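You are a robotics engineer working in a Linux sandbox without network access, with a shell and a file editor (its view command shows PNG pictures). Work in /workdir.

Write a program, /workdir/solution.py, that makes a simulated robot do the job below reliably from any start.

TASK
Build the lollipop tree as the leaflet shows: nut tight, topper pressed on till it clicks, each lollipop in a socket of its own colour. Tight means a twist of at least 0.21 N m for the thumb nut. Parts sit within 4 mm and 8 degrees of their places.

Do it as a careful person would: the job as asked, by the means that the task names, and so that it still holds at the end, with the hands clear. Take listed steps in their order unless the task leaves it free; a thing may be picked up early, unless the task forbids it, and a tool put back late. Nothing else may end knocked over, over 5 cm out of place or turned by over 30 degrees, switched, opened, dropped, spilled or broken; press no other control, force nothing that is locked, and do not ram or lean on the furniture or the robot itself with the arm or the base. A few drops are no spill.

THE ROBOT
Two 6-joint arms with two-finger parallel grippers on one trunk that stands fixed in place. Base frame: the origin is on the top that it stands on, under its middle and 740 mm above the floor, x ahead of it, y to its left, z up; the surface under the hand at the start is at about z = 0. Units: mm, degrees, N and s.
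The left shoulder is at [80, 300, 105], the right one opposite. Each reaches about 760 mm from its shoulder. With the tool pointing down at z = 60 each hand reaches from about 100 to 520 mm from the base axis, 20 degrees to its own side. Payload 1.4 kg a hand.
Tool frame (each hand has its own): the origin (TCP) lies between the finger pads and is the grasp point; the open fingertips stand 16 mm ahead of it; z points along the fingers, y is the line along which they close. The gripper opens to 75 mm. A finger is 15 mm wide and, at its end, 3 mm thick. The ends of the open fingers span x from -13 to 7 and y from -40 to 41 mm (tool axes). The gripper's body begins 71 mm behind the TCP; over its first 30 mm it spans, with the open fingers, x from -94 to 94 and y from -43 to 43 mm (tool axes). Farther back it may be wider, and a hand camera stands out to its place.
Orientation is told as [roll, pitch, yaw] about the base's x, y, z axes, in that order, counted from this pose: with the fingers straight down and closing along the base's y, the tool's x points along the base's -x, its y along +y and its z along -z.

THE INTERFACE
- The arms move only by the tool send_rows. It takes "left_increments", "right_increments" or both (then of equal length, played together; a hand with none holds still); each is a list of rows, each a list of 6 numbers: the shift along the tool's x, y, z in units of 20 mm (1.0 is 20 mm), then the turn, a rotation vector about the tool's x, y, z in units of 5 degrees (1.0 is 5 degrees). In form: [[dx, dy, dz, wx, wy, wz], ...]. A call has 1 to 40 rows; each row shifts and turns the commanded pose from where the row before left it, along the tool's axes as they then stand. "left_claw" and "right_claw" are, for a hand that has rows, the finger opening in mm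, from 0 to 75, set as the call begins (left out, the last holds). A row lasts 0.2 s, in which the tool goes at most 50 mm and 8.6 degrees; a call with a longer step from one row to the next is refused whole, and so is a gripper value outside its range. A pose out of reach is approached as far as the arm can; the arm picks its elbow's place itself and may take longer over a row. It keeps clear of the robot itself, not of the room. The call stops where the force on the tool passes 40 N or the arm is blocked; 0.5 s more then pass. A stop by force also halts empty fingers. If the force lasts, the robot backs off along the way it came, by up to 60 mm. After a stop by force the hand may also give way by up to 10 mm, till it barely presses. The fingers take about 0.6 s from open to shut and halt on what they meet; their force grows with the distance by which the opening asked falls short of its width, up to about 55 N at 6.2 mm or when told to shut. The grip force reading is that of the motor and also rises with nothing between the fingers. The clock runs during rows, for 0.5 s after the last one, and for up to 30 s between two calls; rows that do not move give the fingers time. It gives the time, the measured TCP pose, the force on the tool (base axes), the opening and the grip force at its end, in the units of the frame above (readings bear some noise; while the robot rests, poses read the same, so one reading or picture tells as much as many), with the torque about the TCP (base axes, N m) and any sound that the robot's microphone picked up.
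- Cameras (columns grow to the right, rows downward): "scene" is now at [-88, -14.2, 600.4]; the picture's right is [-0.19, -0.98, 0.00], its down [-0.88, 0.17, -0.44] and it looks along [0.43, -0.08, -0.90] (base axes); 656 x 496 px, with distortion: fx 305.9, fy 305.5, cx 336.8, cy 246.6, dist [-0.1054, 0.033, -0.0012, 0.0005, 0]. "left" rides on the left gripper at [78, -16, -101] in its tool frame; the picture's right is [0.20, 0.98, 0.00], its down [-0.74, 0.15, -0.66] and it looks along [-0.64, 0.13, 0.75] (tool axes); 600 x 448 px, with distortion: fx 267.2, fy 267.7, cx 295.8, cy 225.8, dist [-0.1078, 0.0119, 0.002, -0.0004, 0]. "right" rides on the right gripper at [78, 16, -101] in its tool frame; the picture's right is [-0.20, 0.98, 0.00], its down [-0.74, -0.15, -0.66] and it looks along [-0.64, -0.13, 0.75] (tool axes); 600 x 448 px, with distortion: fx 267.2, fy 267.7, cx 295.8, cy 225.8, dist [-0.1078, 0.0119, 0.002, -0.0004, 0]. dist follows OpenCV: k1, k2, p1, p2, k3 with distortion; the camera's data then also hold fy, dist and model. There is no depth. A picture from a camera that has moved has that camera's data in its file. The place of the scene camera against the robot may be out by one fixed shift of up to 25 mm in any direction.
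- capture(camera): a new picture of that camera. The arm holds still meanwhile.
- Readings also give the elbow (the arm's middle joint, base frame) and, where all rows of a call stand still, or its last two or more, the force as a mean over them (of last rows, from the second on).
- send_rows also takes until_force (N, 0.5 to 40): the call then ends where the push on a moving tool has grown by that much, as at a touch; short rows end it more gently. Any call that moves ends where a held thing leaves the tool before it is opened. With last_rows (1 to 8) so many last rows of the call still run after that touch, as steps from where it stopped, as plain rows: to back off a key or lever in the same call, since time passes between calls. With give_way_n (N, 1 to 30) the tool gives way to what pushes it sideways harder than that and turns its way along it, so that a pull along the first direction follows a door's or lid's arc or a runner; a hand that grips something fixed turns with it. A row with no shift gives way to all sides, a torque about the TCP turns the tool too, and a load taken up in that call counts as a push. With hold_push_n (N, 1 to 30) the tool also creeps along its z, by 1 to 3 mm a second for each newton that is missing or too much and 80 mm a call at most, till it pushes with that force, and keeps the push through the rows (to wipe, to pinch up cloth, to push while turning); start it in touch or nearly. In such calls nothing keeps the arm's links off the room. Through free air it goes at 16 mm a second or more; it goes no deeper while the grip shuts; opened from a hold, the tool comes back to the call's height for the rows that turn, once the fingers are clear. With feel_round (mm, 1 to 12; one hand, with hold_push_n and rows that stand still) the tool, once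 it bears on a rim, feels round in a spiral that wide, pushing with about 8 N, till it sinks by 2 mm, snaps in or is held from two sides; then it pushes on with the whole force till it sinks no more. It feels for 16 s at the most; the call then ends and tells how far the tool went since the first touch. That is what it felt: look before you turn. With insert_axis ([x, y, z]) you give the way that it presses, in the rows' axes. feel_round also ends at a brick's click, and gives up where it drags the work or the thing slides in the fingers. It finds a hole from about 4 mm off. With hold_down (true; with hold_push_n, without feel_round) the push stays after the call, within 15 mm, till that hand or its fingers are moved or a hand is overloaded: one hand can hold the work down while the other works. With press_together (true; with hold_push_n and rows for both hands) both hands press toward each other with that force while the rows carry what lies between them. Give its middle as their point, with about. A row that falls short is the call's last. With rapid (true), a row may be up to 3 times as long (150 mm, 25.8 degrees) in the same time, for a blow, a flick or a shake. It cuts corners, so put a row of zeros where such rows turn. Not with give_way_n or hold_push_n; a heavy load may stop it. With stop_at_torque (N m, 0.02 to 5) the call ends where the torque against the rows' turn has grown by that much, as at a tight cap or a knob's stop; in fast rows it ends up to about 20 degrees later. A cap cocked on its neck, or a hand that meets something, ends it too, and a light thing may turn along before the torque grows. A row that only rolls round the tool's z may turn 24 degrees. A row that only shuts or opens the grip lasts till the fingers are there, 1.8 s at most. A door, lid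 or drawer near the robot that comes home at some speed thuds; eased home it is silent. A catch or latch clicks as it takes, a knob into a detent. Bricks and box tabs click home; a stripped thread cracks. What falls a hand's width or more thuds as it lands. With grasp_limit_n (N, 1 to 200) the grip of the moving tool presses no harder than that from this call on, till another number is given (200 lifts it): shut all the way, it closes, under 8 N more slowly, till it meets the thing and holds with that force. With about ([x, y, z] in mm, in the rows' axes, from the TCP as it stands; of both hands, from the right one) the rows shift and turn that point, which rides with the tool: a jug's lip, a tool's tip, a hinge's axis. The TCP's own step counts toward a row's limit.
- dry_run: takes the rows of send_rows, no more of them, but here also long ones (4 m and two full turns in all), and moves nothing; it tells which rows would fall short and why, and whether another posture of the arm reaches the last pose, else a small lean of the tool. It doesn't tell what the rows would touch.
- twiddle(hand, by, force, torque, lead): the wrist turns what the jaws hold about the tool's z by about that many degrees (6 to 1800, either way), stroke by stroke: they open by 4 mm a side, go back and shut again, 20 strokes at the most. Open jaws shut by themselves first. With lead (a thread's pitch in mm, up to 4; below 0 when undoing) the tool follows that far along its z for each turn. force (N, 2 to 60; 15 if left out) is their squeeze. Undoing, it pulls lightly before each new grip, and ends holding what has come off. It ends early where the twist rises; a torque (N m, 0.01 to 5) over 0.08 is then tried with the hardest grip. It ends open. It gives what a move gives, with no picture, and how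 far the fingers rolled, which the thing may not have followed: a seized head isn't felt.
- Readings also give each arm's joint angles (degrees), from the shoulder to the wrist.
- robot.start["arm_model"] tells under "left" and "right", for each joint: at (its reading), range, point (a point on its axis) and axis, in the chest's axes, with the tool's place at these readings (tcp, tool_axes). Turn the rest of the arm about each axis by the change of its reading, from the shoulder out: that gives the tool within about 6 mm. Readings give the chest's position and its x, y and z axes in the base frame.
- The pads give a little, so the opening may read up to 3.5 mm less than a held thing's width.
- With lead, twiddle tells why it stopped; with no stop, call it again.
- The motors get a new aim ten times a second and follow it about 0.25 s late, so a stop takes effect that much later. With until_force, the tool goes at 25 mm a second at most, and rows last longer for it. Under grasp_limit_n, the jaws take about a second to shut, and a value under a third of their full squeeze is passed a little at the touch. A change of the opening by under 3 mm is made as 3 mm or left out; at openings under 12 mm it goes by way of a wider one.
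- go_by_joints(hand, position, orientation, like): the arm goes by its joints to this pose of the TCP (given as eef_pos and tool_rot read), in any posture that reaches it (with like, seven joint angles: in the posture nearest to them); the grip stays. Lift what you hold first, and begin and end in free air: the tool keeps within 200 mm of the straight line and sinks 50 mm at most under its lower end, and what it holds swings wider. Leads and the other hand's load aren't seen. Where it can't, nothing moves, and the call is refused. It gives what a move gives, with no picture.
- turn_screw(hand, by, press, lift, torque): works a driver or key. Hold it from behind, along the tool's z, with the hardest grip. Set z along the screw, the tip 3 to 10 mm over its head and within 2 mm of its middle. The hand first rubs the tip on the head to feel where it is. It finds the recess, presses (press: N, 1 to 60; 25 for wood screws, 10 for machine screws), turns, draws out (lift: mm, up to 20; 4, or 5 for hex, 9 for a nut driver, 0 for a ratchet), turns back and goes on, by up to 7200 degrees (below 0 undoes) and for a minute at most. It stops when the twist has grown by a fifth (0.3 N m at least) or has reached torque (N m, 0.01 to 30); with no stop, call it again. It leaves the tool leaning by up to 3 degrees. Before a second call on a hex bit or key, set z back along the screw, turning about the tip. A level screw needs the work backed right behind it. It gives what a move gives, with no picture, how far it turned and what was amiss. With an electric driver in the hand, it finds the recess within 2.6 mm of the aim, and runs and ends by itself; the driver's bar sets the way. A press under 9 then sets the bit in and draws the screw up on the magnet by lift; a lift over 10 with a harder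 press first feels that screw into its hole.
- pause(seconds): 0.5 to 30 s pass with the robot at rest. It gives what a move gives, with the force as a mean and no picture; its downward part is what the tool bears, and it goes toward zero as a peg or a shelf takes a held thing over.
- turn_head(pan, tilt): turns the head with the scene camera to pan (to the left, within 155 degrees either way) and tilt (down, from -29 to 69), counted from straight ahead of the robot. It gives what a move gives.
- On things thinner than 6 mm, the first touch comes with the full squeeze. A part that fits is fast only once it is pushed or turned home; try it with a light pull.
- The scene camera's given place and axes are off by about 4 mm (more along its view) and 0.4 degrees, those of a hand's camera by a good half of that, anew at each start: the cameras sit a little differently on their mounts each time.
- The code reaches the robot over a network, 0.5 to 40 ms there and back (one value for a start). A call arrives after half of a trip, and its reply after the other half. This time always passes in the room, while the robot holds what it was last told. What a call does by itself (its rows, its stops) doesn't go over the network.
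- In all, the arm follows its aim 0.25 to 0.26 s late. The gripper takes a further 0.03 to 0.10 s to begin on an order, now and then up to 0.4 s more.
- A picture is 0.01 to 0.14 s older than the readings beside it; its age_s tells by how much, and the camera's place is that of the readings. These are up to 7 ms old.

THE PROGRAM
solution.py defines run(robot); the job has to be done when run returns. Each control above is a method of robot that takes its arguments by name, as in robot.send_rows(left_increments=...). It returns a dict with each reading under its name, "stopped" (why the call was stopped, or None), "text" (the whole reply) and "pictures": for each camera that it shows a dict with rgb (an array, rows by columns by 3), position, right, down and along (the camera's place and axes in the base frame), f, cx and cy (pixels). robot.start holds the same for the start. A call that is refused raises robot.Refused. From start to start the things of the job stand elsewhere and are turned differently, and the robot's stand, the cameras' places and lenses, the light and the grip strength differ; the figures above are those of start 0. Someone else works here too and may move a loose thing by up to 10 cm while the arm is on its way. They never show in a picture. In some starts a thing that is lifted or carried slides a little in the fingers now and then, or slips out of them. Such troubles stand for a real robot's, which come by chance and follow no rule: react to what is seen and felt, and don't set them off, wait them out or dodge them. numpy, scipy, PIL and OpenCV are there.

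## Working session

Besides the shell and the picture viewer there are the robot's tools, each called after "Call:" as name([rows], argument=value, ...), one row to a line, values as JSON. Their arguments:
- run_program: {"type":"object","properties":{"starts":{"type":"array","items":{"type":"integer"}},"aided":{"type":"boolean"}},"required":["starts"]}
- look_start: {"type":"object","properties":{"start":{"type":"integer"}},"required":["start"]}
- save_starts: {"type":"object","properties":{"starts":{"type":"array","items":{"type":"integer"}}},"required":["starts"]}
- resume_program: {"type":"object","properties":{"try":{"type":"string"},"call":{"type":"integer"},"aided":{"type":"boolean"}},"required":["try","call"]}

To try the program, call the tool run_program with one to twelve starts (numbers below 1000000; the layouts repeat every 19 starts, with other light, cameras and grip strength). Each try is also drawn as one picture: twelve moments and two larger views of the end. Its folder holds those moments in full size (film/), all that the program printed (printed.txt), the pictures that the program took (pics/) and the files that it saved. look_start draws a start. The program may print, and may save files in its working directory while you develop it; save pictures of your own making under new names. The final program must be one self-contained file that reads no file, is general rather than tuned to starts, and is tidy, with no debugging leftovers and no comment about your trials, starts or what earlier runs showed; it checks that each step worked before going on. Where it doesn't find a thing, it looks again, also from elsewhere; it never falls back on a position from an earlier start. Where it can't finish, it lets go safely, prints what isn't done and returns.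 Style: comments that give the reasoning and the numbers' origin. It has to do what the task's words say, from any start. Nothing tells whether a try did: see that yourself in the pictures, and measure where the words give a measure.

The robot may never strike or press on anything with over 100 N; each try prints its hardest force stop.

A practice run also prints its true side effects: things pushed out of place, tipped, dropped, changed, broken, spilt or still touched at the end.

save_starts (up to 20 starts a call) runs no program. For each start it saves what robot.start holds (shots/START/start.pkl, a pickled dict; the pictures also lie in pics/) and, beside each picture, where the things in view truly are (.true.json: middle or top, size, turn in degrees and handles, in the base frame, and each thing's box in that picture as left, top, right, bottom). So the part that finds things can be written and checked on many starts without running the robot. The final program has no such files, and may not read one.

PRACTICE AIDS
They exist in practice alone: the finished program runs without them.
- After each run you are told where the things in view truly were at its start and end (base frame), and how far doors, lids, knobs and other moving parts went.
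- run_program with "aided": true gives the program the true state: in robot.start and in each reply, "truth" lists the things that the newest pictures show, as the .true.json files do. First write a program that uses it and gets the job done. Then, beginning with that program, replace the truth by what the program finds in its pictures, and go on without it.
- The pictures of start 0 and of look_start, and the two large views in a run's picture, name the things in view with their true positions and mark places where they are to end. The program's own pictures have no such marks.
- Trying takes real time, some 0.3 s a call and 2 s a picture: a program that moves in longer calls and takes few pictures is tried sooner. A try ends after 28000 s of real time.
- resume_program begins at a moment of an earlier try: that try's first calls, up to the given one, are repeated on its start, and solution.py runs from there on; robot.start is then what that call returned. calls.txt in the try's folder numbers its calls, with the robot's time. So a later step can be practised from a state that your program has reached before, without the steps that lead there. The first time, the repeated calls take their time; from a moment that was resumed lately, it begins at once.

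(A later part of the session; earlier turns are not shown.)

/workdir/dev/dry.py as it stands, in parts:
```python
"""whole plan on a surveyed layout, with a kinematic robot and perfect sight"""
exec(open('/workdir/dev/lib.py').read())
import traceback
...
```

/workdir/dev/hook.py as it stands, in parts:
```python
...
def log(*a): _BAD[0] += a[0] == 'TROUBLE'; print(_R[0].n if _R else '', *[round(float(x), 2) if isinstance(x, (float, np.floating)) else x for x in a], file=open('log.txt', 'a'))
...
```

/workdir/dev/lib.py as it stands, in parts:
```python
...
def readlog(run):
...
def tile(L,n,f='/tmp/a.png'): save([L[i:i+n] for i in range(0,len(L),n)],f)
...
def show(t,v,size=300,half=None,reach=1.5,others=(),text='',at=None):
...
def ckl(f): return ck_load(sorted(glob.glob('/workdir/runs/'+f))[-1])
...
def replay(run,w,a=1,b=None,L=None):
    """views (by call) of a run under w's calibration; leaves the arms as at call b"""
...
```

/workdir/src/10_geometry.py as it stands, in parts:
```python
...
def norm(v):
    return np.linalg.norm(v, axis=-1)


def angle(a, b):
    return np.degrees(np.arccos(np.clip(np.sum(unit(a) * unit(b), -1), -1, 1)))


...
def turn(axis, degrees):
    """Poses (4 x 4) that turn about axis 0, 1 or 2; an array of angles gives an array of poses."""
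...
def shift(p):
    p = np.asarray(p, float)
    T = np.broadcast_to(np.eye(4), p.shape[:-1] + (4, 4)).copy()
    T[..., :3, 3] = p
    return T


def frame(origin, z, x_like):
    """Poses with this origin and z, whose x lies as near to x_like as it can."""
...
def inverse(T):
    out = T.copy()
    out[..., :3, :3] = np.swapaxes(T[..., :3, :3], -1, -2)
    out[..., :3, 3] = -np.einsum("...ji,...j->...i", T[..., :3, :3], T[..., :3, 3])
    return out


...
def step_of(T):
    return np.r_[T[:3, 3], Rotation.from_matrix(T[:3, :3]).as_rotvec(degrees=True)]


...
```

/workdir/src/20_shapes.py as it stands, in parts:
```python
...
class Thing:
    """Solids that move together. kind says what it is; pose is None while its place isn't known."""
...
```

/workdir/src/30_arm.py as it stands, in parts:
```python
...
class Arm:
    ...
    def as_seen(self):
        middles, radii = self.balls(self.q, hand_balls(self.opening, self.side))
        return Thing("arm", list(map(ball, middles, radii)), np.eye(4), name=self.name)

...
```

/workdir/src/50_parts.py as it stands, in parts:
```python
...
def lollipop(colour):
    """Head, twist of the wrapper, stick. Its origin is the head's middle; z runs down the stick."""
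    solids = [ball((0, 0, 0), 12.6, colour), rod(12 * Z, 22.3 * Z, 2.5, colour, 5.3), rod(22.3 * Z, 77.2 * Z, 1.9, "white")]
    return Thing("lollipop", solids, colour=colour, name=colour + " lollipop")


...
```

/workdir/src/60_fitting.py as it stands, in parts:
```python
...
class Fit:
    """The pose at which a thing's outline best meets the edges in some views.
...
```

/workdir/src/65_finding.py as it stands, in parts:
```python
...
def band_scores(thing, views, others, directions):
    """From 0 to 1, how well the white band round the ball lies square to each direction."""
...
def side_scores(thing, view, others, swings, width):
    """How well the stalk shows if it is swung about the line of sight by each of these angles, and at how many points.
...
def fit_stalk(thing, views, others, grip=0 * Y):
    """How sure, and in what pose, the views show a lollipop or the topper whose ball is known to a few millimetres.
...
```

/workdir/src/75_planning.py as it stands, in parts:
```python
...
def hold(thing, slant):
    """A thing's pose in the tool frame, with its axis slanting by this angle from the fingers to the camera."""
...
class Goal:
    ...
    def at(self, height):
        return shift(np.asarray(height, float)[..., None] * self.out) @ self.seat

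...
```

View /tmp/a.png

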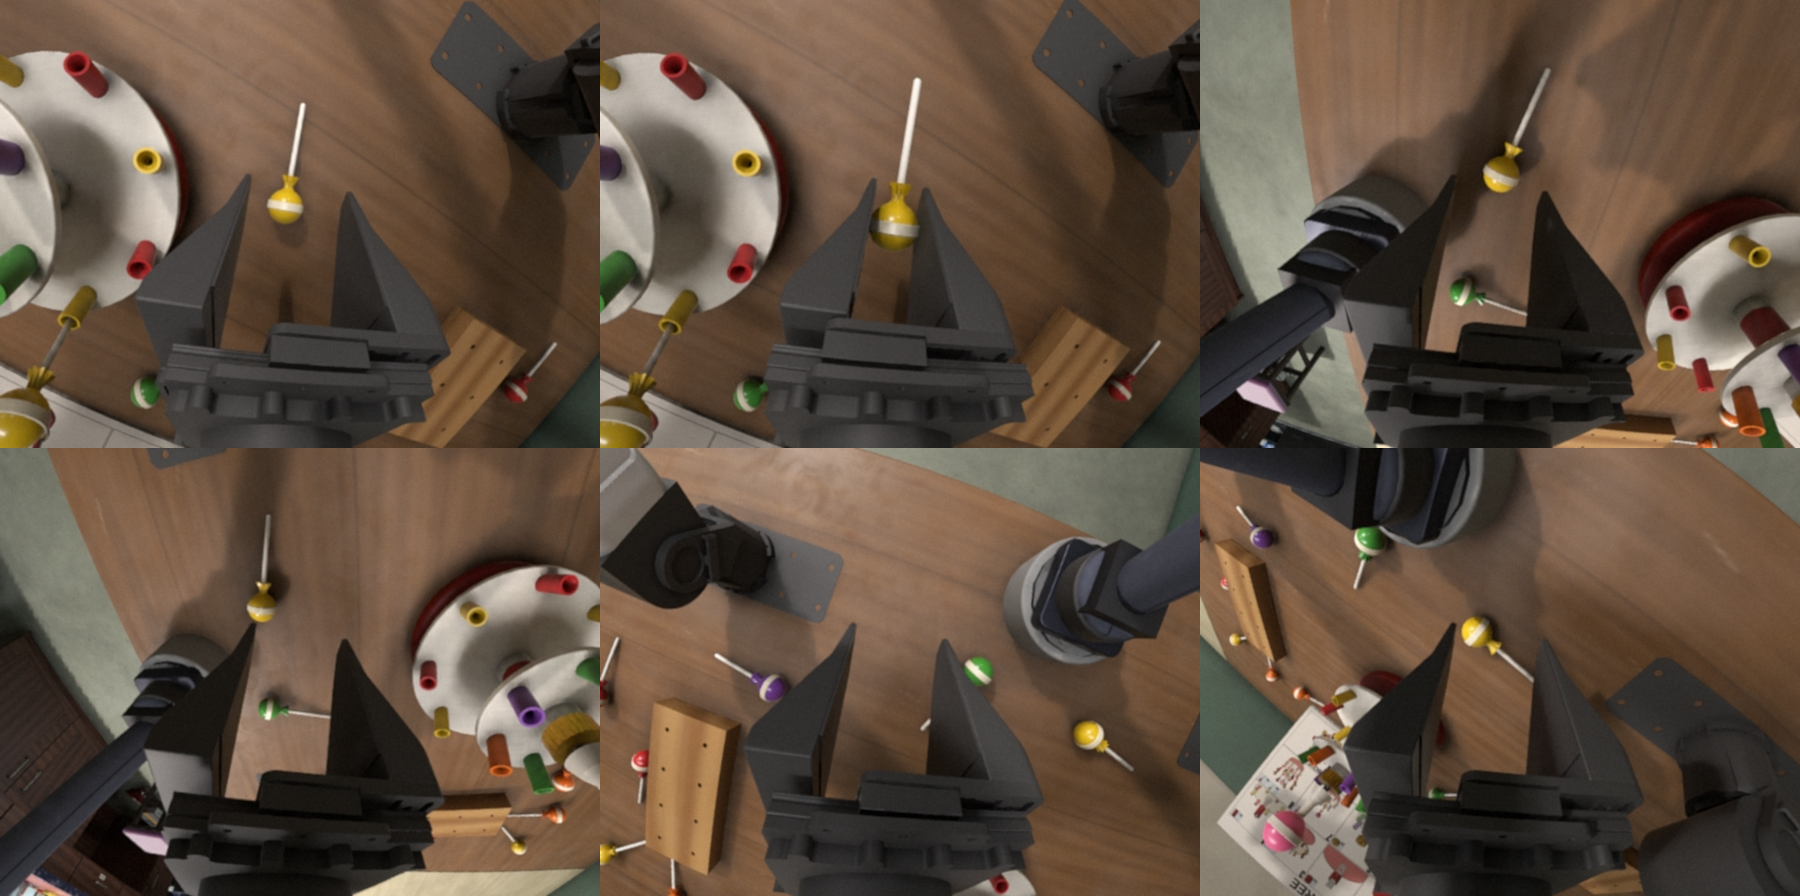

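```bash
cd /workdir && sed -n 150,359p src/65_finding.py; cat src/60_fitting.py
```

```text
    tip = thing.place[2] + DIRECTIONS[:, 2] * length_of(thing) - thing.solids[-1].extent[0] * (thing.place[2] < 40)
    possible = (tip > -4) & (tip < thing.place[2] + 40)  # not through the table, nor steeply up
    axis = DIRECTIONS[possible][(stick_scores(thing, views, DIRECTIONS[possible]) + 0.05 * (tip[possible] < 3)).argmax()]
    # The white band halves the ball, and the half that was found may be either.
    fits = [refit(thing.at(frame(thing.place + axis * along * radius, axis, square_to(axis)[0])), views, others, (3.5, 1.5))
            for along in (0, -0.7, 0.7)]
    found = [(belief(thing, fit), fit.pose) for fit in fits]
    if thing.place[2] > 45 and surest(found)[0] < 0.6:  # on a white tier, only its band tells where the stalk is
        axis = DIRECTIONS[band_scores(thing, views, others, DIRECTIONS).argmax()]
        found += [fit_stalk(thing.at(frame(thing.place, way * axis, square_to(axis)[0])), views[:4], others) for way in (-1, 1)]
    return surest([(sure - 0.4 * (not borne(thing.at(pose), others)), pose) for sure, pose in found])


def fit_ring(thing, middle, views, others):
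    """The same for a sleeve or the nut whose middle is roughly known: standing, or else lying or leaning any way."""
    def posed(axis):
        return thing.at(frame(middle - axis * HEIGHTS[thing.kind] / 2, axis, square_to(axis)[0]))

    def fit_from(axis, views):
        if middle[2] < max(25, HEIGHTS[thing.kind]) and axis[2] in (0, 1):
            return refit(thing.at(laid_flat(posed(axis))), views, others, (8, 3, 1.2))
        return refit(thing.at(Fit(posed(axis), views, (6, 6, 10, 20, 20, 20), (9, 5), others).pose), views, others, (3, 1.2))

    def judged(fit):
        return belief(thing, fit) - 0.4 * (not borne(thing.at(fit.pose), others)), fit.pose

    upright = judged(fit_from(Z, views))
    if upright[0] > 0.7:
        return upright
    axes = [*heading(np.arange(0, 180, 30)), *unit(heading(np.arange(0, 360, 60)) + Z)]
    best = max([fit_from(axis, views[:3]) for axis in axes], key=lambda fit: fit.quality)
    sure, pose = judged(refit(thing.at(best.pose), views, others))
    return surest([upright, (sure - 0.15, pose)])  # with all that freedom, a shape fits something more easily


def band_scores(thing, views, others, directions):
    """From 0 to 1, how well the white band round the ball lies square to each direction."""
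    radius, sums, total = thing.solids[0].skin, 0, 20.0
    for view in views:
        normals = DIRECTIONS[::6][DIRECTIONS[::6] @ unit(view.eye - thing.place) > 0.3]
        points = thing.place + radius * normals
        shown = view.sees(points) & ~hidden(points, view, others)
        pale = 1 - likeness(tint(view.colours(points[shown])), thing.colour)
        band = np.clip((0.21 - np.abs(directions @ normals[shown].T)) / 0.1 + 0.5, 0, 1)  # it is 0.42 radii wide
        sums, total = sums + band @ pale, total + band.sum(1)
    return sums / total


def side_scores(thing, view, others, swings, width):
    """How well the stalk shows if it is swung about the line of sight by each of these angles, and at how many points.

    It is even along its length and has edges, of any kind, on both sides; they are read this far to
    either side. Its upper end may lie up to 2 mm beside the ball's middle, which isn't known better.
    """
    along = np.linspace(thing.solids[0].skin + 3, length_of(thing) - 1, 24)[:, None]
    distances = np.array([solid.distance(Z * along + 30 * X) for solid in thing.solids[1:]])
    radius, white = 30 - distances.min(0)[:, None], np.array([solid.colour == "white" for solid in thing.solids[1:]])[distances.argmin(0)]
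    shown, sight = ~hidden(thing.place + thing.axis * along, view, others), unit(thing.place - view.eye)
    axes = Rotation.from_rotvec(sight * swings[:, None], degrees=True).apply(thing.axis)[:, None]
    across, beside = unit(np.cross(sight, axes)), np.arange(-2, 3.0)[:, None]
    middles = thing.place + axes * along + across * (1 - along / length_of(thing)) * beside[..., None, None]
    sides = [np.clip(norm(np.log((view.colours(middles + side * across * (radius - width)) + 6)
                                 / (view.colours(middles + side * across * (radius + width)) + 6))) / 0.3, 0, 1)
             for side in (-1, 1)]
    rgb = view.colours(middles)
    even = 1 / (1 + (norm(np.diff(np.log(rgb + 6), axis=-2, prepend=np.log(rgb[..., :1, :] + 6))) / 0.3) ** 2)
    pale = np.clip(2 - np.hypot(tint(rgb)[0] - 0.08, tint(rgb)[1] - 0.14) / 0.25, 0, 1)  # the table tints it
    look = np.where(white, even * pale, likeness(tint(rgb), thing.colour))
    scores = ((np.minimum(*sides) + np.mean(sides, 0)) / 2 * look * shown * view.sees(middles)).sum(-1)
    return (scores - 0.3 * beside**2).max(0), (shown & view.sees(thing.place + thing.axis * along)).sum()


def fit_stalk(thing, views, others, grip=0 * Y):
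    """How sure, and in what pose, the views show a lollipop or the topper whose ball is known to a few millimetres.

    On the tree a white stalk shows against white, lighter or darker. So the ball is placed by its
    colour, and the stalk is then swung about it till both its sides lie on edges. The band is too
    coarse to measure by, but keeps the stalk off the edges of other things. What the views leave
    open stays as it was known; in a hand, the stalk hardly swings toward the line of the grip.
    """
    loose = 3 if len(views) > 1 else 1.5  # one view tells the ball's distance badly
    fit = Fit(Thing("ball", thing.solids[:1], thing.pose), views, (loose, loose, loose, 1, 1, 1), (6, 2.5, 1.2), others)
    thing, known, best_band = thing.at(shift(fit.pose[:3, 3] - thing.place) @ thing.pose), thing.axis, 0
    for step, n, width in ((2.0, 40, 1.2), (0.8, 12, 1.2), (0.2, 9, 0.6)):  # degrees, steps to either side, mm
        turns = step * (np.indices((2 * n + 1,) * 2).reshape(2, -1).T - n) @ np.array(square_to(thing.axis))
        directions, sides, points = Rotation.from_rotvec(turns, degrees=True).apply(thing.axis), 0, 0
        for view in views:
            flat = np.cross(unit(thing.place - view.eye), np.r_[[thing.axis], directions])
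            swings = angle(flat[0], flat[1:]) * np.sign(directions @ flat[0])
            tried = np.linspace(swings.min(), swings.max(), 6 * n + 1)
            scores, count = side_scores(thing, view, others, tried, width)
            sides, points = sides + np.interp(swings, tried, ndimage.maximum_filter1d(scores, 3 if step > 1 else 1)), points + count
        bands = band_scores(thing, views, others, directions)
        best_band = max(best_band, bands.max())
        evidence = sides + 60 * np.minimum(bands - best_band + 0.04, 0)  # counted in points of the stalk
        scores = (evidence - 0.8 * np.log1p((angle(directions, known) / 2) ** 2)
                  - np.log1p(((directions - known) @ grip / 0.04) ** 2))
        weights = np.maximum(scores - scores.max() + 0.5, 0) * (angle(directions, directions[scores.argmax()]) < 2)
        thing.pose = frame(thing.place, weights @ directions, thing.pose[:3, 0])
    return min(fit.quality / 0.7, 1.3 * evidence[scores.argmax()] / max(points, 12)), thing.pose


def refit(thing, views, others, reaches=(5, 2.5, 1.2)):
    """Fits a thing from near its pose, held to the table if it rests on that."""
    if not rests(thing):
        fit = Fit(thing, views, (4, 4, 2, 3, 3, 5), reaches, others)
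        if not rests(thing.at(fit.pose)):
            return fit
        thing = thing.at(fit.pose)
    return Fit(thing.at(laid_flat(thing)), views, RESTING, reaches, others)


def belief(thing, fit):
    """From 0 to 1. A ball alone doesn't make a lollipop, nor a white disc a tier."""
    if fit.count.sum() < 12:
        return 0.0
    if thing.kind in STALKED:
        # The white band takes a fifth of the ball's outline. A few points alone match many things.
        shown = min(1, fit.count[0] / 20) * min(1, fit.count[-1] / 12)
        return np.sqrt(min(1, fit.share[0] / 0.8) * fit.share[-1] * shown)
    if "tier" in thing.kind:
        return np.average(fit.share[2:], weights=fit.count[2:] + 1e-3)
    return fit.quality


def turn_by_hole(tier, views):
    """The large tier's sockets repeat every 90 degrees; the dark slot in its hub tells which turn is the true one."""
    spots = carry(tier.pose, heading(np.arange(0, 360, 90)) * 6.5 + HEIGHTS[tier.kind] * Z)  # the slot is 16 by 10
    light = sum(np.log(view.colours(spots) + 6).sum(1) * view.scale(tier.place) ** 2 for view in views if view.sees(spots).all())
    return tier.at(tier.pose @ turn(2, 90 * (tier.kind == "large tier" and np.sum(light * np.array([1, -1, 1, -1])) > 0)))


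def spot_large(thing, views, known, allowed):
    """How well the base, a tier, a rack or the leaflet shows from above, and its pose there.

    A thing that has a pose is sought at that height, and turned about as it was.
    """
    was = np.eye(4) if thing.pose is None else shift(-thing.place * [1, 1, 0]) @ thing.pose
    solid = next(solid for solid in thing.solids if solid.colour)
    for other in known:
        if other.kind in ("base", "large tier", "small tier", "rack"):
            allowed = allowed & (norm((GRID - other.place)[..., :2]) > 70)
    if thing.kind == "leaflet":
        # Its front edge is the line where white begins; further back its image spreads out.
        white = from_above(views, ["white"], 0)[0]
        rising = np.maximum(white - np.roll(ndimage.maximum_filter1d(white, 3, axis=0), 4, axis=0), 0)
        score, pose = best_place(rising, (6, solid.half[1]), yaws=range(-20, 21, 2), allowed=allowed)
        return score, pose @ shift((-5, 0, 0))
    shares = from_above(views, [thing.colour], was[2, 3] + 2 * solid.half[2])[0]
    yaws = range(0, 180, 6) if thing.kind == "rack" else [0]
    score, pose = best_place(shares, solid.half[:2], solid.radius, yaws, allowed=allowed)
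    return score, pose @ was


def find_large(thing, views, known, allowed):
    """Looks for the base, a tier, a rack or the leaflet; gives it posed, or None."""
    score, pose = spot_large(thing, views, known, allowed)
    if score < 0.2:
        return None
    most, thing = 90 if thing.pose is None else 44, thing.at(pose)
    views = nearest_views(views, thing.place + 10 * Z, 8)
    if "tier" in thing.kind:
        thing = turn_by_sockets(thing, views, most)
    fit = refit(thing, views, known, (8, 4, 2))
    if "tier" in thing.kind and belief(thing, fit) < 0.5:  # it may have fallen onto something
        tilts = [shift(12 * Z) @ mounted_about(thing.pose, np.r_[0, 0, 0, 14 * heading(a)]) for a in range(0, 360, 90)]
        fits = [Fit(turn_by_sockets(thing.at(pose), views, most), views, (12, 12, 12, 12, 12, 6), (14, 8, 4, 2), known) for pose in tilts]
        fit = max(fit, *fits, key=lambda one: belief(thing, one) + 0.1 * (one is fit))
    if belief(thing, fit) > 0.3:
        return thing.at(fit.pose)
    return thing if score > 0.3 else None  # before the cameras are calibrated, only the map agrees


def find_small(wanted, views, known, allowed):
    """Looks for lollipops, sleeves, the nut and the topper; gives those found, the surest first."""
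    # Such a thing lies on the table, leans on a rack or stands in one, or has fallen onto a tier.
    heights = [13, 38, 60, 84] + [122, 145] * any(thing.kind == "small tier" and thing.place[2] > 50 for thing in known)
    colours = sorted({"yellow" if thing.colour == "brass" else thing.colour for thing in wanted})
    leads = []
    for z in heights:
        for colour, shares in zip(colours, from_above(views, colours, z)):
            scores = cv2.filter2D(shares, -1, stencil((0, 0), 18 if colour == "pink" else 12.5, rim=8)) * allowed
            peaks = (scores > 0.22) & (scores == ndimage.maximum_filter(scores, 5))
            leads += [(score, colour, point + Z * z) for score, point in zip(scores[peaks], GRID[peaks])]
    found = []
    for score, colour, point in sorted(leads, key=lambda lead: -lead[0] - 0.15 * (lead[2][2] < 20)):
        others = known + [thing for _, thing in found]
        near = nearest_views([view for view in views if view.sees(point) and not hidden(
            point + 25 * unit(view.eye - point)[None], view, others)[0]], point)
        # Colour that known things of that colour account for is no lead.
        alike = [Thing("", solids, thing.pose) for thing in others
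                 for solids in [[s for s in thing.solids if s.colour == colour or s.colour == "brass" == thing.colour]] if solids]
        rays = [point + unit(point - view.eye) * np.arange(-110, 111, 5.0)[:, None] for view in near]
        if not near or np.mean([any(thing.distance(ray).min() < 4 for thing in alike) for ray in rays]) > 0.6:
            continue
        guesses = []
        choice = {t.name: t for t in wanted if t.colour == colour or (t.colour, colour) == ("brass", "yellow")}
        for thing in sorted(choice.values(), key=lambda thing: thing.kind in RINGS):
            if thing.kind in STALKED:
                guesses.append((*fit_stalked(thing.at(shift(point)), near, others), thing))
                if 0.15 < guesses[-1][0] < 0.6 and point[2] < 20:  # it may have rolled between the pictures
                    sure, pose = fit_stalked(thing.at(shift(point)), near[:1], others)
                    guesses += [(sure, pose, thing)] * int(sure > 0.75 and rests(thing.at(pose)))
            elif all(guess[0] < 0.8 for guess in guesses):
                guesses.append((*fit_ring(thing, point, near, others), thing))
        guesses = [(sure, thing.at(pose)) for sure, pose, thing in guesses if sure > 0.45 and all(
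            other.distance(middle_of(thing.at(pose))) > (-6 if other.kind == "trunk" else 3) for other in others if other.kind != "rack")]
        if guesses:
            found.append(surest(guesses))
    return sorted(found, key=lambda guess: -guess[0])


# ----------------------------------------------------------------------------------------------
# Laying a thing's shape over pictures
# ----------------------------------------------------------------------------------------------

# Each colour as a stretch in the plane of log(red / green) and log(green / blue), from its look in
# glare to its look in shade, and half the stretch's width. Lights and cameras shift it by 0.06.
COLOURS = {"red": ((0.65, 0.02), (1.6, 0.3), 0.24), "orange": ((0.68, 0.7), (0.72, 1.6), 0.2),
           "yellow": ((0.15, 0.85), (0.2, 1.9), 0.2), "brass": ((0.26, 0.9), (0.42, 1.7), 0.24),
           "green": ((-0.45, 0.55), (-0.8, 1.05), 0.24), "purple": ((0.25, -0.35), (0.6, -0.9), 0.2),
           "pink": ((0.5, -0.24), (0.85, -0.26), 0.18), "wood": ((0.16, 0.18), (0.34, 0.42), 0.12),
           "white": ((0.0, 0.0), (0.06, 0.1), 0.17), "pine": ((0.26, 0.42), (0.45, 0.65), 0.13)}


def tint(rgb):
    logs = np.log(rgb.astype(np.float32) + 6)  # the 6 keeps the grain of dark pixels from counting as colour
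    return logs[..., 0] - logs[..., 1], logs[..., 1] - logs[..., 2]


def likeness(tints, colour):
    """From 0 to 1, how well tints match a colour."""
    (a, b), (far_a, far_b), width = COLOURS[colour]
    a, b, da, db = tints[0] - a, tints[1] - b, far_a - a, far_b - b
    along = np.clip((a * da + b * db) / (da * da + db * db), 0, 1)
    return np.clip(2 - 1.5 * np.hypot(a - along * da, b - along * db) / width, 0, 1)


def contrast(inside, outside, colour):
    """From 0 to 1, how much two colours look like the two sides of the edge of a thing of this colour."""
    if colour == "steel":  # it has any look but that of the red base behind it
        return contrast(outside, inside, "red")
    own = likeness(tint(inside), colour)
    if colour in ("white", "pine"):  # pale things differ from the table more in brightness than in tint
        channel = 2 if colour == "white" else 1
        return own * np.clip(np.log((inside[..., channel] + 6) / (outside[..., channel] + 6)) / 0.3, 0, 1)
    return np.clip(own - likeness(tint(outside), colour), 0, 1)


def outline(solid, eye, spacing):
    """Points on a solid's outline as seen from the eye, with outward directions; in the thing's frame."""
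    middle = solid.pose[:3, 3]
    ahead, distance = unit(middle - eye), norm(middle - eye)
    across = np.array(square_to(ahead))
    if solid.corners is None:
        n = max(12, int(2 * np.pi * solid.skin / spacing))
        out, lean = ring(1, 0, n)[:, :2] @ across, solid.skin / distance
        return middle + solid.skin * (out * np.sqrt(1 - lean**2) - ahead * lean), out
    rays = solid.corners - eye
    flat = rays @ across.T / np.maximum(rays @ ahead, 1)[:, None] * distance
    hull = cv2.convexHull(flat.astype(np.float32), returnPoints=False)[:, 0]
    hull = np.r_[hull, hull[0]]
    length = np.r_[0, np.cumsum(norm(np.diff(flat[hull], axis=0)))]
    n = int(np.clip(length[-1] / spacing, 12, 70))
    where = np.interp((np.arange(n) + 0.5) / n * length[-1], length, np.arange(len(hull)))
    a, b = solid.corners[hull[where.astype(int)]], solid.corners[hull[where.astype(int) + 1]]
    points = a + (b - a) * (where % 1)[:, None]
    out = unit(np.cross(b - a, points - eye))
    return points, out * np.sign(np.sum(out * (points - middle), 1))[:, None]


def hidden(points, view, things):
    """For each point, whether one of the things stands between it and the camera.

    The camera's own hand is in view.free, and the trunk's padded shape is too generous to tell by.
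    """
    rays = view.eye - points
    steps = np.r_[1.5:20:2.5, 20:70:5, 70:norm(rays).max():9]
    way = points[:, None] + unit(rays)[:, None] * np.minimum(steps, norm(rays)[:, None])[..., None]
    low, high, covered = way.min((0, 1)), way.max((0, 1)), np.zeros(len(points), bool)
    for thing in [*things, *view.links]:
        a, b = thing.bounds()
        if thing.name not in (view.owner.name, "trunk") and (a < high).all() and (b > low).all():
            near = np.nonzero(((way > a) & (way < b)).all(-1))
            covered[near[0][thing.distance(way[near]) < -0.2]] = True
    return covered


class Edges:
    """A thing's outline in one view, and where the picture shows an edge near each point of it."""

    def __init__(self, thing, view, reach, others):
        self.view, eye = view, carry(inverse(thing.pose), [view.eye])[0]
        scale = view.scale(thing.place)
        pieces = [(k, *outline(solid, eye, max(1.5, 2.5 / scale))) for k, solid in enumerate(thing.solids) if solid.colour]
        solid = np.concatenate([np.full(len(points), k) for k, points, _ in pieces])
        points, out = (np.concatenate([piece[k] for piece in pieces]) for k in (1, 2))
        placed, beside = carry(thing.pose, points), carry(thing.pose, points + 0.5 * out)
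        shown = view.sees(placed)
        if shown.any():
            shown[shown] = ~hidden(beside[shown], view, [thing, *others])
        self.solid, self.points = solid[shown], points[shown]
        pixels = view.pixels(placed[shown])
        tangent = unit(view.pixels(placed + np.cross(beside - placed, unit(placed - view.eye)))[shown] - pixels)
        self.normal = tangent[:, ::-1] * [1, -1]
        self.normal *= np.sign(np.sum(self.normal * (view.pixels(beside[shown]) - pixels), 1))[:, None]
        self.pixels, self.strength = pixels, np.zeros(len(pixels))
        if len(pixels):
            self.search(thing, max(1.5, reach * scale), scale)

    def search(self, thing, reach, scale):
        """Colours are read every half pixel across the outline, and compared 2 px to either side."""
        n = int(np.ceil(2 * reach))
        offsets = np.arange(-n - 4, n + 5) / 2
        across = self.pixels[:, None] + self.normal[:, None] * offsets[:, None]
        rgb, free = sample(self.view.rgb, across).astype(np.float32), sample(self.view.free, across, False)
        inside, outside, score = rgb[:, :-8].copy(), rgb[:, 8:], np.zeros((len(rgb), 2 * n + 1))
        for k in np.unique(self.solid):
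            solid, mine = thing.solids[k], self.solid == k
            if solid.corners is not None and solid.radius and solid.radius * scale < 2.5:
                inside[mine] = rgb[mine, 2:-6]  # a thin rod is narrower than that
            score[mine] = contrast(inside[mine], outside[mine], solid.colour)
        # The edge lies where the colour changes fastest from the inner one to the outer one.
        slope = np.sum((rgb[:, 3:-5] - rgb[:, 5:-3]) * unit(inside - outside), -1)
        score *= free[:, :-8] * free[:, 8:]
        best = (score * np.sqrt(np.maximum(slope, 0)) / (1 + (offsets[4:-4] / reach) ** 2 / 2)).argmax(1)
        rows = np.arange(len(rgb))
        way = unit(inside[rows, best] - outside[rows, best])
        near = best[:, None] + np.arange(1, 8)
        drop = np.maximum(-np.diff(np.sum(rgb[rows[:, None], near] * way[:, None], -1)), 0) ** 2 + 1e-6
        found = np.sum(drop * (offsets[near[:, :-1]] + 0.25), 1) / drop.sum(1)
        self.pixels = self.pixels + self.normal * found[:, None]
        self.strength = score[rows, best] * np.clip(slope[rows, best] / 6, 0, 1)

    def misses(self, pose):
        return np.sum((self.view.pixels(carry(pose, self.points)) - self.pixels) * self.normal, 1)


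class Fit:
    """The pose at which a thing's outline best meets the edges in some views.

    spread tells how far the present pose may be out: mm along and degrees about the given axes,
    through the thing's origin. share is, for each solid, the part of its visible outline that was
    found, and count the number of outline points that it rests on.
    """

    def __init__(self, thing, views, spread, reaches=(5, 2.5, 1.2), others=(), axes=np.eye(4)):
        about = shift(thing.place) @ frame(np.zeros(3), axes[:3, 2], axes[:3, 0])
        rest, spread, x = inverse(about) @ thing.pose, np.array(spread, float), np.zeros(6)

        def posed(x):
            return about @ pose_of(x * spread) @ rest

        for reach in reaches:
            edges = [Edges(thing.at(posed(x)), view, reach, others) for view in views]

            def misses(x):
                pose = posed(x)
                return np.concatenate([np.zeros(0)] + [e.misses(pose) for e in edges])

            strength = np.concatenate([np.zeros(0)] + [e.strength for e in edges])
            # Neighbouring points share their errors, so a view counts as 25 of them at the most.
            weight = np.concatenate([np.zeros(0)] + [e.strength * min(1, 5 / np.sqrt(e.strength.sum() + 1)) for e in edges])
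            wide = np.concatenate([np.zeros(0)] + [np.full(len(e.points), reach * e.view.scale(thing.place)) for e in edges])
            for narrowing in (0.6, 0.35, 0.2):
                tolerance = np.maximum(0.5, wide * narrowing)
                trust = weight / tolerance / np.sqrt(1 + (misses(x) / tolerance) ** 2)
                x, covariance = least_squares(lambda x: np.r_[trust * misses(x), x], x, 1)
        self.pose, self.doubt = posed(x), np.sqrt(np.diag(covariance)) * spread
        solid = np.concatenate([np.zeros(0, int)] + [e.solid for e in edges])
        self.count = np.bincount(solid, minlength=len(thing.solids))
        met = (strength > 0.3) & (np.abs(misses(x)) < np.maximum(1.0, 0.6 * wide))
        self.share = np.bincount(solid, met, len(thing.solids)) / np.maximum(self.count, 1)
        self.quality, self.edges = met.sum() / max(len(met), 1), edges
```

```bash
cd /workdir && cat > /tmp/u3.py <<'EOF'
import glob,re,numpy as np
A=[]
for f in sorted(glob.glob('/workdir/runs/031_*/log.txt')+glob.glob('/workdir/runs/050_*/log.txt')):
    T=open(f).read().split('\n'); last=None
    for j,l in enumerate(T):
        if ' seen ' in l: last=l
        if ' held ' in l and last and ('lollipop' in last or 'topper' in last):
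            v=[float(x) for x in re.findall(r'-?\d+\.?\d*',l)]
            first=' shut ' in T[j-1]
            A.append([first]+v[1:8])
            if np.linalg.norm(v[5:8])>12 or v[1]<0.35: print(f[14:26],first,l,'|',T[j+1][:70])
A=np.array(A); print(len(A))
for k in (0,1): print(k,np.percentile(np.abs(A[A[:,0]==k][:,1:]),[50,90,99],axis=0).round(1))
EOF
python /tmp/u3.py
```

```text
031_start12/ False 839 held 0.34 [-0.1 -0.5 -0. ] [-0.  -0.1  0. ] 25.6 | 839  off [0.3 0.1] 26.36
031_start12/ False 843 held 0.29 [0.8 1.1 0. ] [ 0.2 -0.1 -0.3] 25.6 | 844 bring orange lollipop right 25.0 0.0 52.87
031_start13/ False 1221 held 0.32 [-0.7  3.3 -0.1] [ 0.5 -2.5 -1.5] 25.2 | 1221  off [ 2.9 -2.1] 32.08
031_start13/ False 1225 held 0.26 [-0.5  0.7  0.4] [ 0.1  0.4 -0.1] 25.2 | 1227  view 0.78 0.6 [-0.4 -2.  -2.3]
031_start13/ False 1227 held 0.26 [-0.4  0.6  0.3] [-0.   0.3  0.1] 25.2 | 1228 lower 13 0 [ 0.2  0.5 -1.6  0.   0.1 -0.2] [-1.  -0.1 -0.3]
031_start15/ False 1030 held 0.27 [0.2 0.3 1.3] [-0.7 -0.   1.1] 24.8 | 1031 bring green lollipop right 25.0 0.0 58.12
031_start15/ False 1226 held 0.29 [-1.4  0.5 -1.3] [-0.3 -0.5  0.4] 25.2 | 1227 bring purple lollipop left 25.0 0.0 53.04
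031_start17/ False 511 held 0.34 [-2.3 -0.8  0. ] [-0.4 -1.2  0.6] 37.7 | 511  off [1.7 2.3] 22.68
031_start17/ False 517 held 0.3 [ 0.4  0.7 -0.6] [-0.4 -0.5  0.5] 37.7 | 517  off [-1. -1.] 9.26
031_start17/ False 523 held 0.29 [-0.2  1.2  0.6] [ 0.3  0.1 -0.4] 37.7 | 526 lower 0 0 [ 0.2  0.2 -1.9 -0.   0.1 -0. ] [0.5 2.5 0.9]
031_start17/ False 1115 held 0.28 [0.3 0.1 0.6] [ 0.9  0.1 -1.2] 25.2 | 1117  view 0.93 0.91 [0.2 0.4 0.2]
031_start17/ False 1125 held 0.23 [-0.3  0.5  0.7] [ 0.   0.4 -0.1] 25.2 | 1126 bring purple lollipop left 25.0 0.0 53.51
031_start17/ False 1137 held 0.31 [-0.  -0.9 -0.3] [-0.4 -0.5  0.5] 25.2 | 1137  off [ 0.3 -0.3] 25.41
031_start17/ False 1141 held 0.27 [-0.6 -0.9 -0.3] [-0.   0.5  0.1] 25.2 | 1142 bring purple lollipop left 25.0 0.0 53.53
031_start17/ False 1167 held 0.25 [-0.3  0.5 -1.8] [-0.   1.6  0. ] 25.2 | 1168 TROUBLE the purple lollipop doesn't go into its place [('fit', 25
031_start17/ False 1220 held 0.3 [-0.3 -0.2 -0.4] [-0.2  0.2  0.3] 25.2 | 1220  off [-0.7  0.4] 2.13
031_start17/ False 1327 held 0.29 [-2.3 -2.2  1.8] [-0.6  1.6  1.6] 25.2 | 1328 bring green lollipop right 25.0 0.0 70.72
031_start17/ False 1349 held 0.34 [-0.7 -1.  -0.1] [-0.  -0.1  0.1] 25.2 | 1349  off [0.3 0. ] 3.02
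031_start3/l False 1284 held 0.32 [-0.7 -0.2  1.3] [-0.1  1.5  0.4] 25.5 | 1284  off [ 0.4 -0.5] 24.62
031_start3/l False 1288 held 0.29 [ 0.9  0.3 -1.3] [ 0.6 -1.5 -0.9] 25.5 | 1289 bring orange lollipop left 25.0 0.0 52.81
031_start7/l False 1077 held 0.34 [-0.4  0.6 -0.3] [ 0.1  0.2 -0.1] 25.0 | 1077  off [-0.1 -0.8] 26.68
050_start24/ False 746 held 0.33 [ 0.2 -0.5 -0.2] [ 0.1 -0.  -0.2] 25.0 | 746  off [0.7 0.4] 25.16
050_start24/ False 972 held 0.31 [ 0.9  0.4 -1.1] [ 0.2 -0.6 -0.5] 25.5 | 972  off [-0.2  0.1] 25.96
050_start25/ False 933 held 0.32 [-0.8  1.2  1.2] [ 0.1  0.9 -0.2] 24.8 | 933  off [ 0.1 -1. ] 25.38
050_start27/ True 601 held 0.48 [-0.7 -0.3  0.7] [ 9.8 54.5 -4.8] 24.6 | 601 TROUBLE the yellow lollipop sits badly in the fingers [('fit', 264
050_start27/ False 889 held 0.34 [-1.5  0.2  2. ] [ 0.1  0.9 -0.1] 24.9 | 889  off [ 1.  -0.6] 34.78
050_start27/ False 895 held 0.34 [-0.2 -0.6  1. ] [ 0.1  1.1 -0.2] 24.9 | 895  off [-0.   0.9] 25.02
050_start27/ False 901 held 0.27 [1.4 2.2 0.9] [ 1.  -0.1 -1.5] 24.9 | 905 lower 13 0 [-0.2 -0.2 -1.3  0.   0.3 -0.2] [-0.8 -0.6 -0.1]
050_start32/ False 497 held 0.34 [-3.7  0.4  3.7] [ 2.   2.7 -2.1] 37.8 | 497  off [0.3 4.2] 20.29
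050_start32/ False 1226 held 0.27 [-0.3 -2.2 -0.4] [ 0.5 -2.2 -0.6] 25.5 | 1227 bring purple lollipop left 25.0 0.0 52.79
050_start37/ False 770 held 0.34 [0.9 2.1 0.1] [ 0.6  0.  -1. ] 25.0 | 770  off [-1.8 -0.1] 24.19
1686
0 [[0.6 0.4 0.6 0.4 0.1 0.4 0.2]
 [0.8 1.6 1.6 1.7 0.4 1.2 0.6]
 [0.9 3.7 2.9 3.6 0.9 2.8 1.7]]
1 [[1.  0.7 0.4 0.8 0.1 0.  0.1]
 [1.  1.8 1.1 2.  0.2 0.1 0.3]
 [1.  2.5 1.6 3.2 0.7 0.8 1.1]]
```

```bash
cd /workdir && ls runs/050_start27/ | head -50 | tr '\n' ' '; cat > /tmp/u4.py <<'EOF'
exec(open('/workdir/dev/lib.py').read())
def log(*a): print(*a)
w=ckl('050_start27/ck_5[0-9][0-9]_*.pkl')
L=readlog('050_start27')
V=replay('050_start27',w,593,602,L)
arm=w.arms[0]; v=V[601]
for slant in (48,53,58,64,71):
    t=lollipop('yellow'); t=t.at(arm.pose@hold(t,slant))
    sure,pose=fit_stalk(t,[v],w.tree+[arm.as_seen()],arm.pose[:3,1])
    print(slant,sure,step_of(inverse(t.pose)@pose), angle(pose[:3,2],arm.pose[:3,2]))
t=lollipop('yellow'); t=t.at(arm.pose@hold(t,58))
fit = Fit(Thing("ball", t.solids[:1], t.pose), [v], (1.5,1.5,1.5, 1, 1, 1), (6, 2.5, 1.2), [arm.as_seen()])
t=t.at(shift(fit.pose[:3, 3] - t.place) @ t.pose)
for s in range(0,130,8):
    d=(arm.pose@turn(1,s))[:3,2]
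    u=t.at(frame(t.place,d,arm.pose[:3,1]))
    print(s,band_scores(u,[v],[arm.as_seen()],d[None]),side_scores(u,v,[arm.as_seen()],np.arange(-4,5.),1.2))
tile([show(t,v,400),show(t.at(pose),v,400),show(t,V[593],400,reach=0,half=90)],3)
EOF
python /tmp/u4.py
```

```text
calls.txt ck_1009_over.pkl ck_1015_over.pkl ck_1021_over.pkl ck_1029_over.pkl ck_1034_lollipop.pkl ck_1069_over.pkl ck_1075_over.pkl ck_1081_over.pkl ck_1089_over.pkl ck_1094_lollipop.pkl ck_1127_over.pkl ck_1133_over.pkl ck_1139_over.pkl ck_1147_over.pkl ck_1152_lollipop.pkl ck_1184_over.pkl ck_1190_over.pkl ck_1196_over.pkl ck_1204_over.pkl ck_1209_lollipop.pkl ck_1223_over.pkl ck_1229_over.pkl ck_1235_over.pkl ck_1246_over.pkl ck_1251_lollipop.pkl ck_1286_over.pkl ck_1292_over.pkl ck_1298_over.pkl ck_1302_over.pkl ck_1307_lollipop.pkl ck_147_shortsleeve.pkl ck_170_largetier.pkl ck_196_longsleeve.pkl ck_221_smalltier.pkl ck_244_nut.pkl ck_460_tight.pkl ck_493_over.pkl ck_499_over.pkl ck_505_over.pkl ck_508_over.pkl ck_513_topper.pkl ck_538_pressed.pkl ck_555_over.pkl ck_561_over.pkl ck_566_over.pkl ck_571_lollipop.pkl ck_61_survey.pkl ck_667_over.pkl ck_673_over.pkl 48 0.4926108374384237 [-1.35 -0.48  0.04 10.3  60.65  5.64] 109.23796827212085
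53 0.4926108374384237 [-1.35 -0.48 -0.08  9.47 55.93  5.02] 109.41634707891215
58 0.4926108374384237 [-1.34 -0.48 -0.2   8.62 50.98  4.2 ] 109.35842965765973
64 0.4926108374384237 [-1.31 -0.48 -0.34  7.78 44.86  3.43] 109.14388629541745
71 0.4926108374384237 [-1.26 -0.48 -0.5   7.23 38.98  2.47] 110.16808239512703
0 [0.36] (array([5.16, 5.41, 5.52, 6.25, 6.44, 7.39, 7.96, 8.17, 8.49]), np.int64(24))
8 [0.38] (array([ 3.64,  4.07,  5.18,  5.83,  6.29,  6.75,  6.63,  7.09, 10.6 ]), np.int64(24))
16 [0.43] (array([ 3.79,  4.05,  4.78,  5.45,  5.7 ,  5.93,  7.38, 10.65, 14.29]), np.int64(24))
24 [0.44] (array([ 3.37,  3.88,  4.43,  5.02,  5.42,  7.59, 11.04, 15.68, 15.97]), np.int64(24))
32 [0.47] (array([ 3.5 ,  3.72,  5.16,  5.43,  7.29, 11.44, 15.96, 15.97, 15.95]), np.int64(24))
40 [0.41] (array([ 3.47,  5.03,  5.38,  6.97, 11.27, 15.96, 15.96, 15.76, 10.93]), np.int64(24))
48 [0.28] (array([ 4.55,  4.96,  5.97, 10.08, 13.44, 13.7 , 13.24,  9.08,  5.72]), np.int64(24))
56 [0.17] (array([ 4.4 ,  5.21,  9.62, 12.  , 12.33, 11.75,  8.39,  5.04,  3.84]), np.int64(24))
64 [0.05] (array([ 4.97,  9.54, 10.69, 10.87, 10.5 ,  8.23,  4.72,  3.78,  4.16]), np.int64(24))
72 [0.06] (array([ 9.07, 10.58, 10.51, 10.4 ,  8.19,  4.64,  3.75,  3.92,  3.38]), np.int64(24))
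80 [0.08] (array([10.15, 10.45,  9.86,  7.33,  4.36,  3.89,  3.9 ,  3.26,  2.77]), np.int64(24))
88 [0.22] (array([10.65,  9.92,  6.39,  3.75,  3.78,  3.71,  3.27,  2.51,  2.17]), np.int64(24))
96 [0.42] (array([8.19, 5.28, 4.11, 3.94, 3.91, 3.39, 2.8 , 2.32, 2.37]), np.int64(24))
104 [0.59] (array([5.49, 5.09, 5.13, 4.59, 4.05, 3.24, 3.03, 3.06, 2.72]), np.int64(24))
112 [0.69] (array([6.56, 5.81, 5.01, 4.54, 4.29, 4.27, 4.28, 4.  , 3.48]), np.int64(24))
120 [0.65] (array([7.18, 6.66, 6.17, 5.62, 5.46, 4.87, 4.7 , 4.87, 4.11]), np.int64(24))
128 [0.5] (array([6.99, 6.51, 6.25, 5.94, 5.73, 5.64, 5.97, 6.16, 5.42]), np.int64(24))
```

View /tmp/a.png

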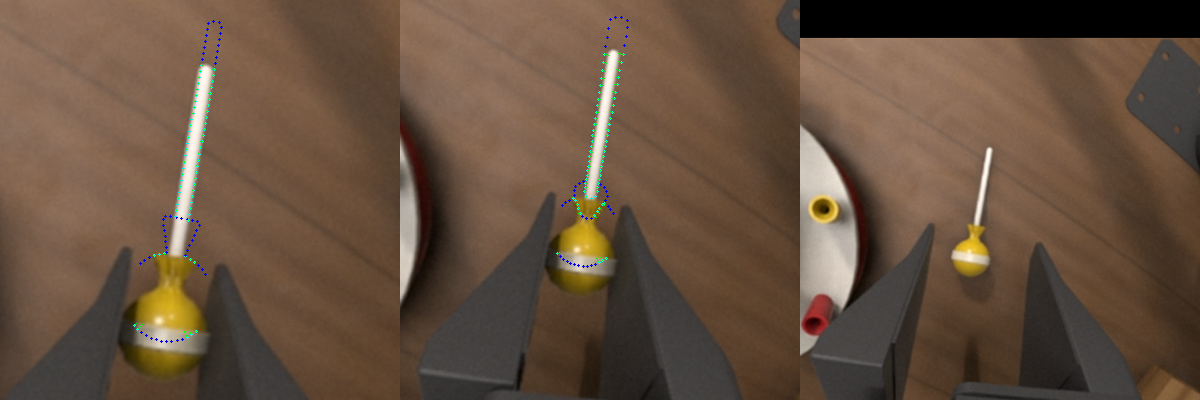

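```bash
cd /workdir && cat > /tmp/u5.py <<'EOF'
import glob,re,numpy as np
A=[]
for f in sorted(glob.glob('/workdir/runs/031_*/log.txt')+glob.glob('/workdir/runs/050_*/log.txt')):
    T=open(f).read().split('\n')
    for j,l in enumerate(T):
        if ' seen ' in l and ('lollipop' in l or 'topper' in l):
            v=[float(x) for x in re.findall(r'-?\d+\.?\d*',l)]
            A.append(v[1])
            if v[1]<0.7: print(f[14:26],l,'|',T[j+1][:40],'|',T[j+2][:70])
print(len(A),np.histogram(A,np.arange(0,1.05,.1))[0])
EOF
python /tmp/u5.py
```

```text
031_start11/ 1020 seen green lollipop 0.66 [-0.1  0.7 -0.1] | 1026 shut True 0 [0. 0. 1.] 25.6 [ 1.2 - | 1033 laid [470.9 158.4  13.1] 0.5
031_start15/ 464 seen topper 0.45 [-0.2  1.2 -0.1] | 470 shut True 0 [0. 0. 1.] 38.0 [ 0.5  0 | 480 laid [ 379.9 -126.7   20. ] 0.5
031_start18/ 1091 seen purple lollipop 0.56 [ 6.4 -4.1 -0. ] | 1097 shut True 0 [-0.2  0.2  1. ] 25.5 [ | 1099 held 1.02 [-1.6 -0.8 -3. ] [-0.8  0.7  2.2] 25.5
031_start18/ 1134 seen green lollipop 0.69 [ 1.4  0.5 -0.1] | 1140 shut True 0 [0. 0. 1.] 25.8 [ 0.3 - | 1151 laid [343.5 -42.2  13.1] 0.5
031_start3/l 791 seen yellow lollipop 0.0 [0. 0. 0.] | 791 lost ['yellow lollipop'] | 801 seen yellow lollipop 0.0 [-0.7 -1.7  0. ]
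031_start3/l 801 seen yellow lollipop 0.0 [-0.7 -1.7  0. ] | 801 lost ['yellow lollipop'] | 811 seen yellow lollipop 0.0 [-0.  0. -0.]
031_start3/l 811 seen yellow lollipop 0.0 [-0.  0. -0.] | 811 lost ['yellow lollipop'] | 834 seen yellow lollipop 0.82 [-1.2  1.1 -0.4]
031_start6/l 1069 seen purple lollipop 0.0 [0. 0. 0.] | 1069 lost ['purple lollipop'] | 1130 seen purple lollipop 0.95 [2.  0.7 0. ]
031_start6/l 1224 seen purple lollipop 0.0 [0. 0. 0.] | 1224 lost ['purple lollipop'] | 1247 seen purple lollipop 0.0 [ 0. -0. -0.]
031_start6/l 1247 seen purple lollipop 0.0 [ 0. -0. -0.] | 1247 lost ['purple lollipop'] | 1270 seen purple lollipop 0.95 [-0.3  0.4  0. ]
031_start7/l 63 seen topper 0.61 [-1.2  0.9  0.1] | 69 shut True 0 [0. 0. 1.] 37.9 [ 0.5  0. | 76 laid [129.1 -54.   20. ] 0.5
031_start7/l 1032 seen green lollipop 0.0 [-1.4  2.   0. ] | 1032 lost ['green lollipop'] | 1041 seen green lollipop 0.79 [-0.6 -0.1 -0.8]
031_start7/l 1100 seen orange lollipop 0.0 [0. 0. 0.] | 1100 lost ['orange lollipop'] | 1111 seen orange lollipop 0.93 [ 0.8 -2.1  0.7]
031_start7/l 1131 seen orange lollipop 0.0 [0. 0. 0.] | 1131 lost ['orange lollipop'] | 1140 seen orange lollipop 0.93 [ 1.4 -0.1 -0. ]
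031_start9/l 689 seen yellow lollipop 0.68 [-1.1  0.3  0. ] | 695 shut True 0 [0. 0. 1.] 25.5 [-0.8 -0 | 703 laid [399.7 -37.1  13.1] 0.5
050_start22/ 482 seen topper 0.63 [-0.6  0.9 -0. ] | 488 shut True 0 [0. 0. 1.] 38.0 [-0.5 -0 | 498 laid [ 398.6 -436.    20. ] 0.5
050_start27/ 64 seen yellow lollipop 0.49 [-0.9  0.7  0.1] | 67 shut True 0 [0. 0. 1.] 25.2 [ 0.4  0. | 71 TROUBLE the controller keeps the arm from going there [('make_room'
050_start27/ 576 seen yellow lollipop 0.43 [-3.2  3.3 -0. ] | 582 shut True 0 [0. 0. 1.] 24.9 [ 1.3  2 | 590 laid [235.6 158.1  13.1] 0.5
050_start27/ 593 seen yellow lollipop 0.55 [-1.1 -0.3 -0. ] | 599 shut True 0 [0. 0. 1.] 24.6 [-0.1 -0 | 601 held 0.48 [-0.7 -0.3  0.7] [ 9.8 54.5 -4.8] 24.6
050_start27/ 624 seen yellow lollipop 0.0 [ 2.4  1.3 -0. ] | 624 lost ['yellow lollipop'] | 635 seen yellow lollipop 0.76 [-1.7 -0.3 -0.1]
050_start29/ 759 seen yellow lollipop 0.69 [-0.1 -0.4  0. ] | 765 shut True 0 [0. 0. 1.] 25.7 [-0.5 -1 | 773 laid [118.9 502.8  13.1] 0.5
050_start32/ 558 seen yellow lollipop 0.66 [ 0.5 -3.3 -0.3] | 564 shut True 0 [ 0. -0.  1.] 25.2 [-0.8 | 566 held 0.96 [0.5 1.  3.4] [ 0.4  0.  -0.5] 25.2
050_start32/ 1191 seen purple lollipop 0.34 [-2.7 -1.9 -1.7] | 1191 lost ['purple lollipop'] | 1200 seen purple lollipop 0.81 [ 0.2  0.  -0.4]
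050_start33/ 437 seen topper 0.53 [-1.6  0.3 -0.1] | 443 shut True 0 [0. 0. 1.] 38.0 [ 0.7 -0 | 453 laid [ 475.  -459.2   20. ] 0.5
050_start34/ 450 seen topper 0.6 [-0.2  1.6 -0.1] | 455 shut True 0 [0. 0. 1.] 38.0 [-0.1  0 | 463 laid [ 422.  -116.6   20. ] 0.5
050_start37/ 975 seen purple lollipop 0.0 [10.1  5.3 -0. ] | 975 lost ['purple lollipop'] | 983 seen purple lollipop 0.95 [0.9 3.8 0.2]
050_start37/ 989 seen purple lollipop 0.53 [-3.6  3.7 -0.1] | 995 shut True 0 [0. 0. 1.] 25.4 [-0.9  0 | 1003 laid [274.7 375.6  13.1] 0.5
050_start37/ 1006 seen purple lollipop 0.36 [ 4.2  0.2 -0. ] | 1006 lost ['purple lollipop'] | 1014 seen purple lollipop 0.92 [-0.1 -0.9  0. ]
559 [ 11   0   0   2   3   5   7  32  88 411]
```

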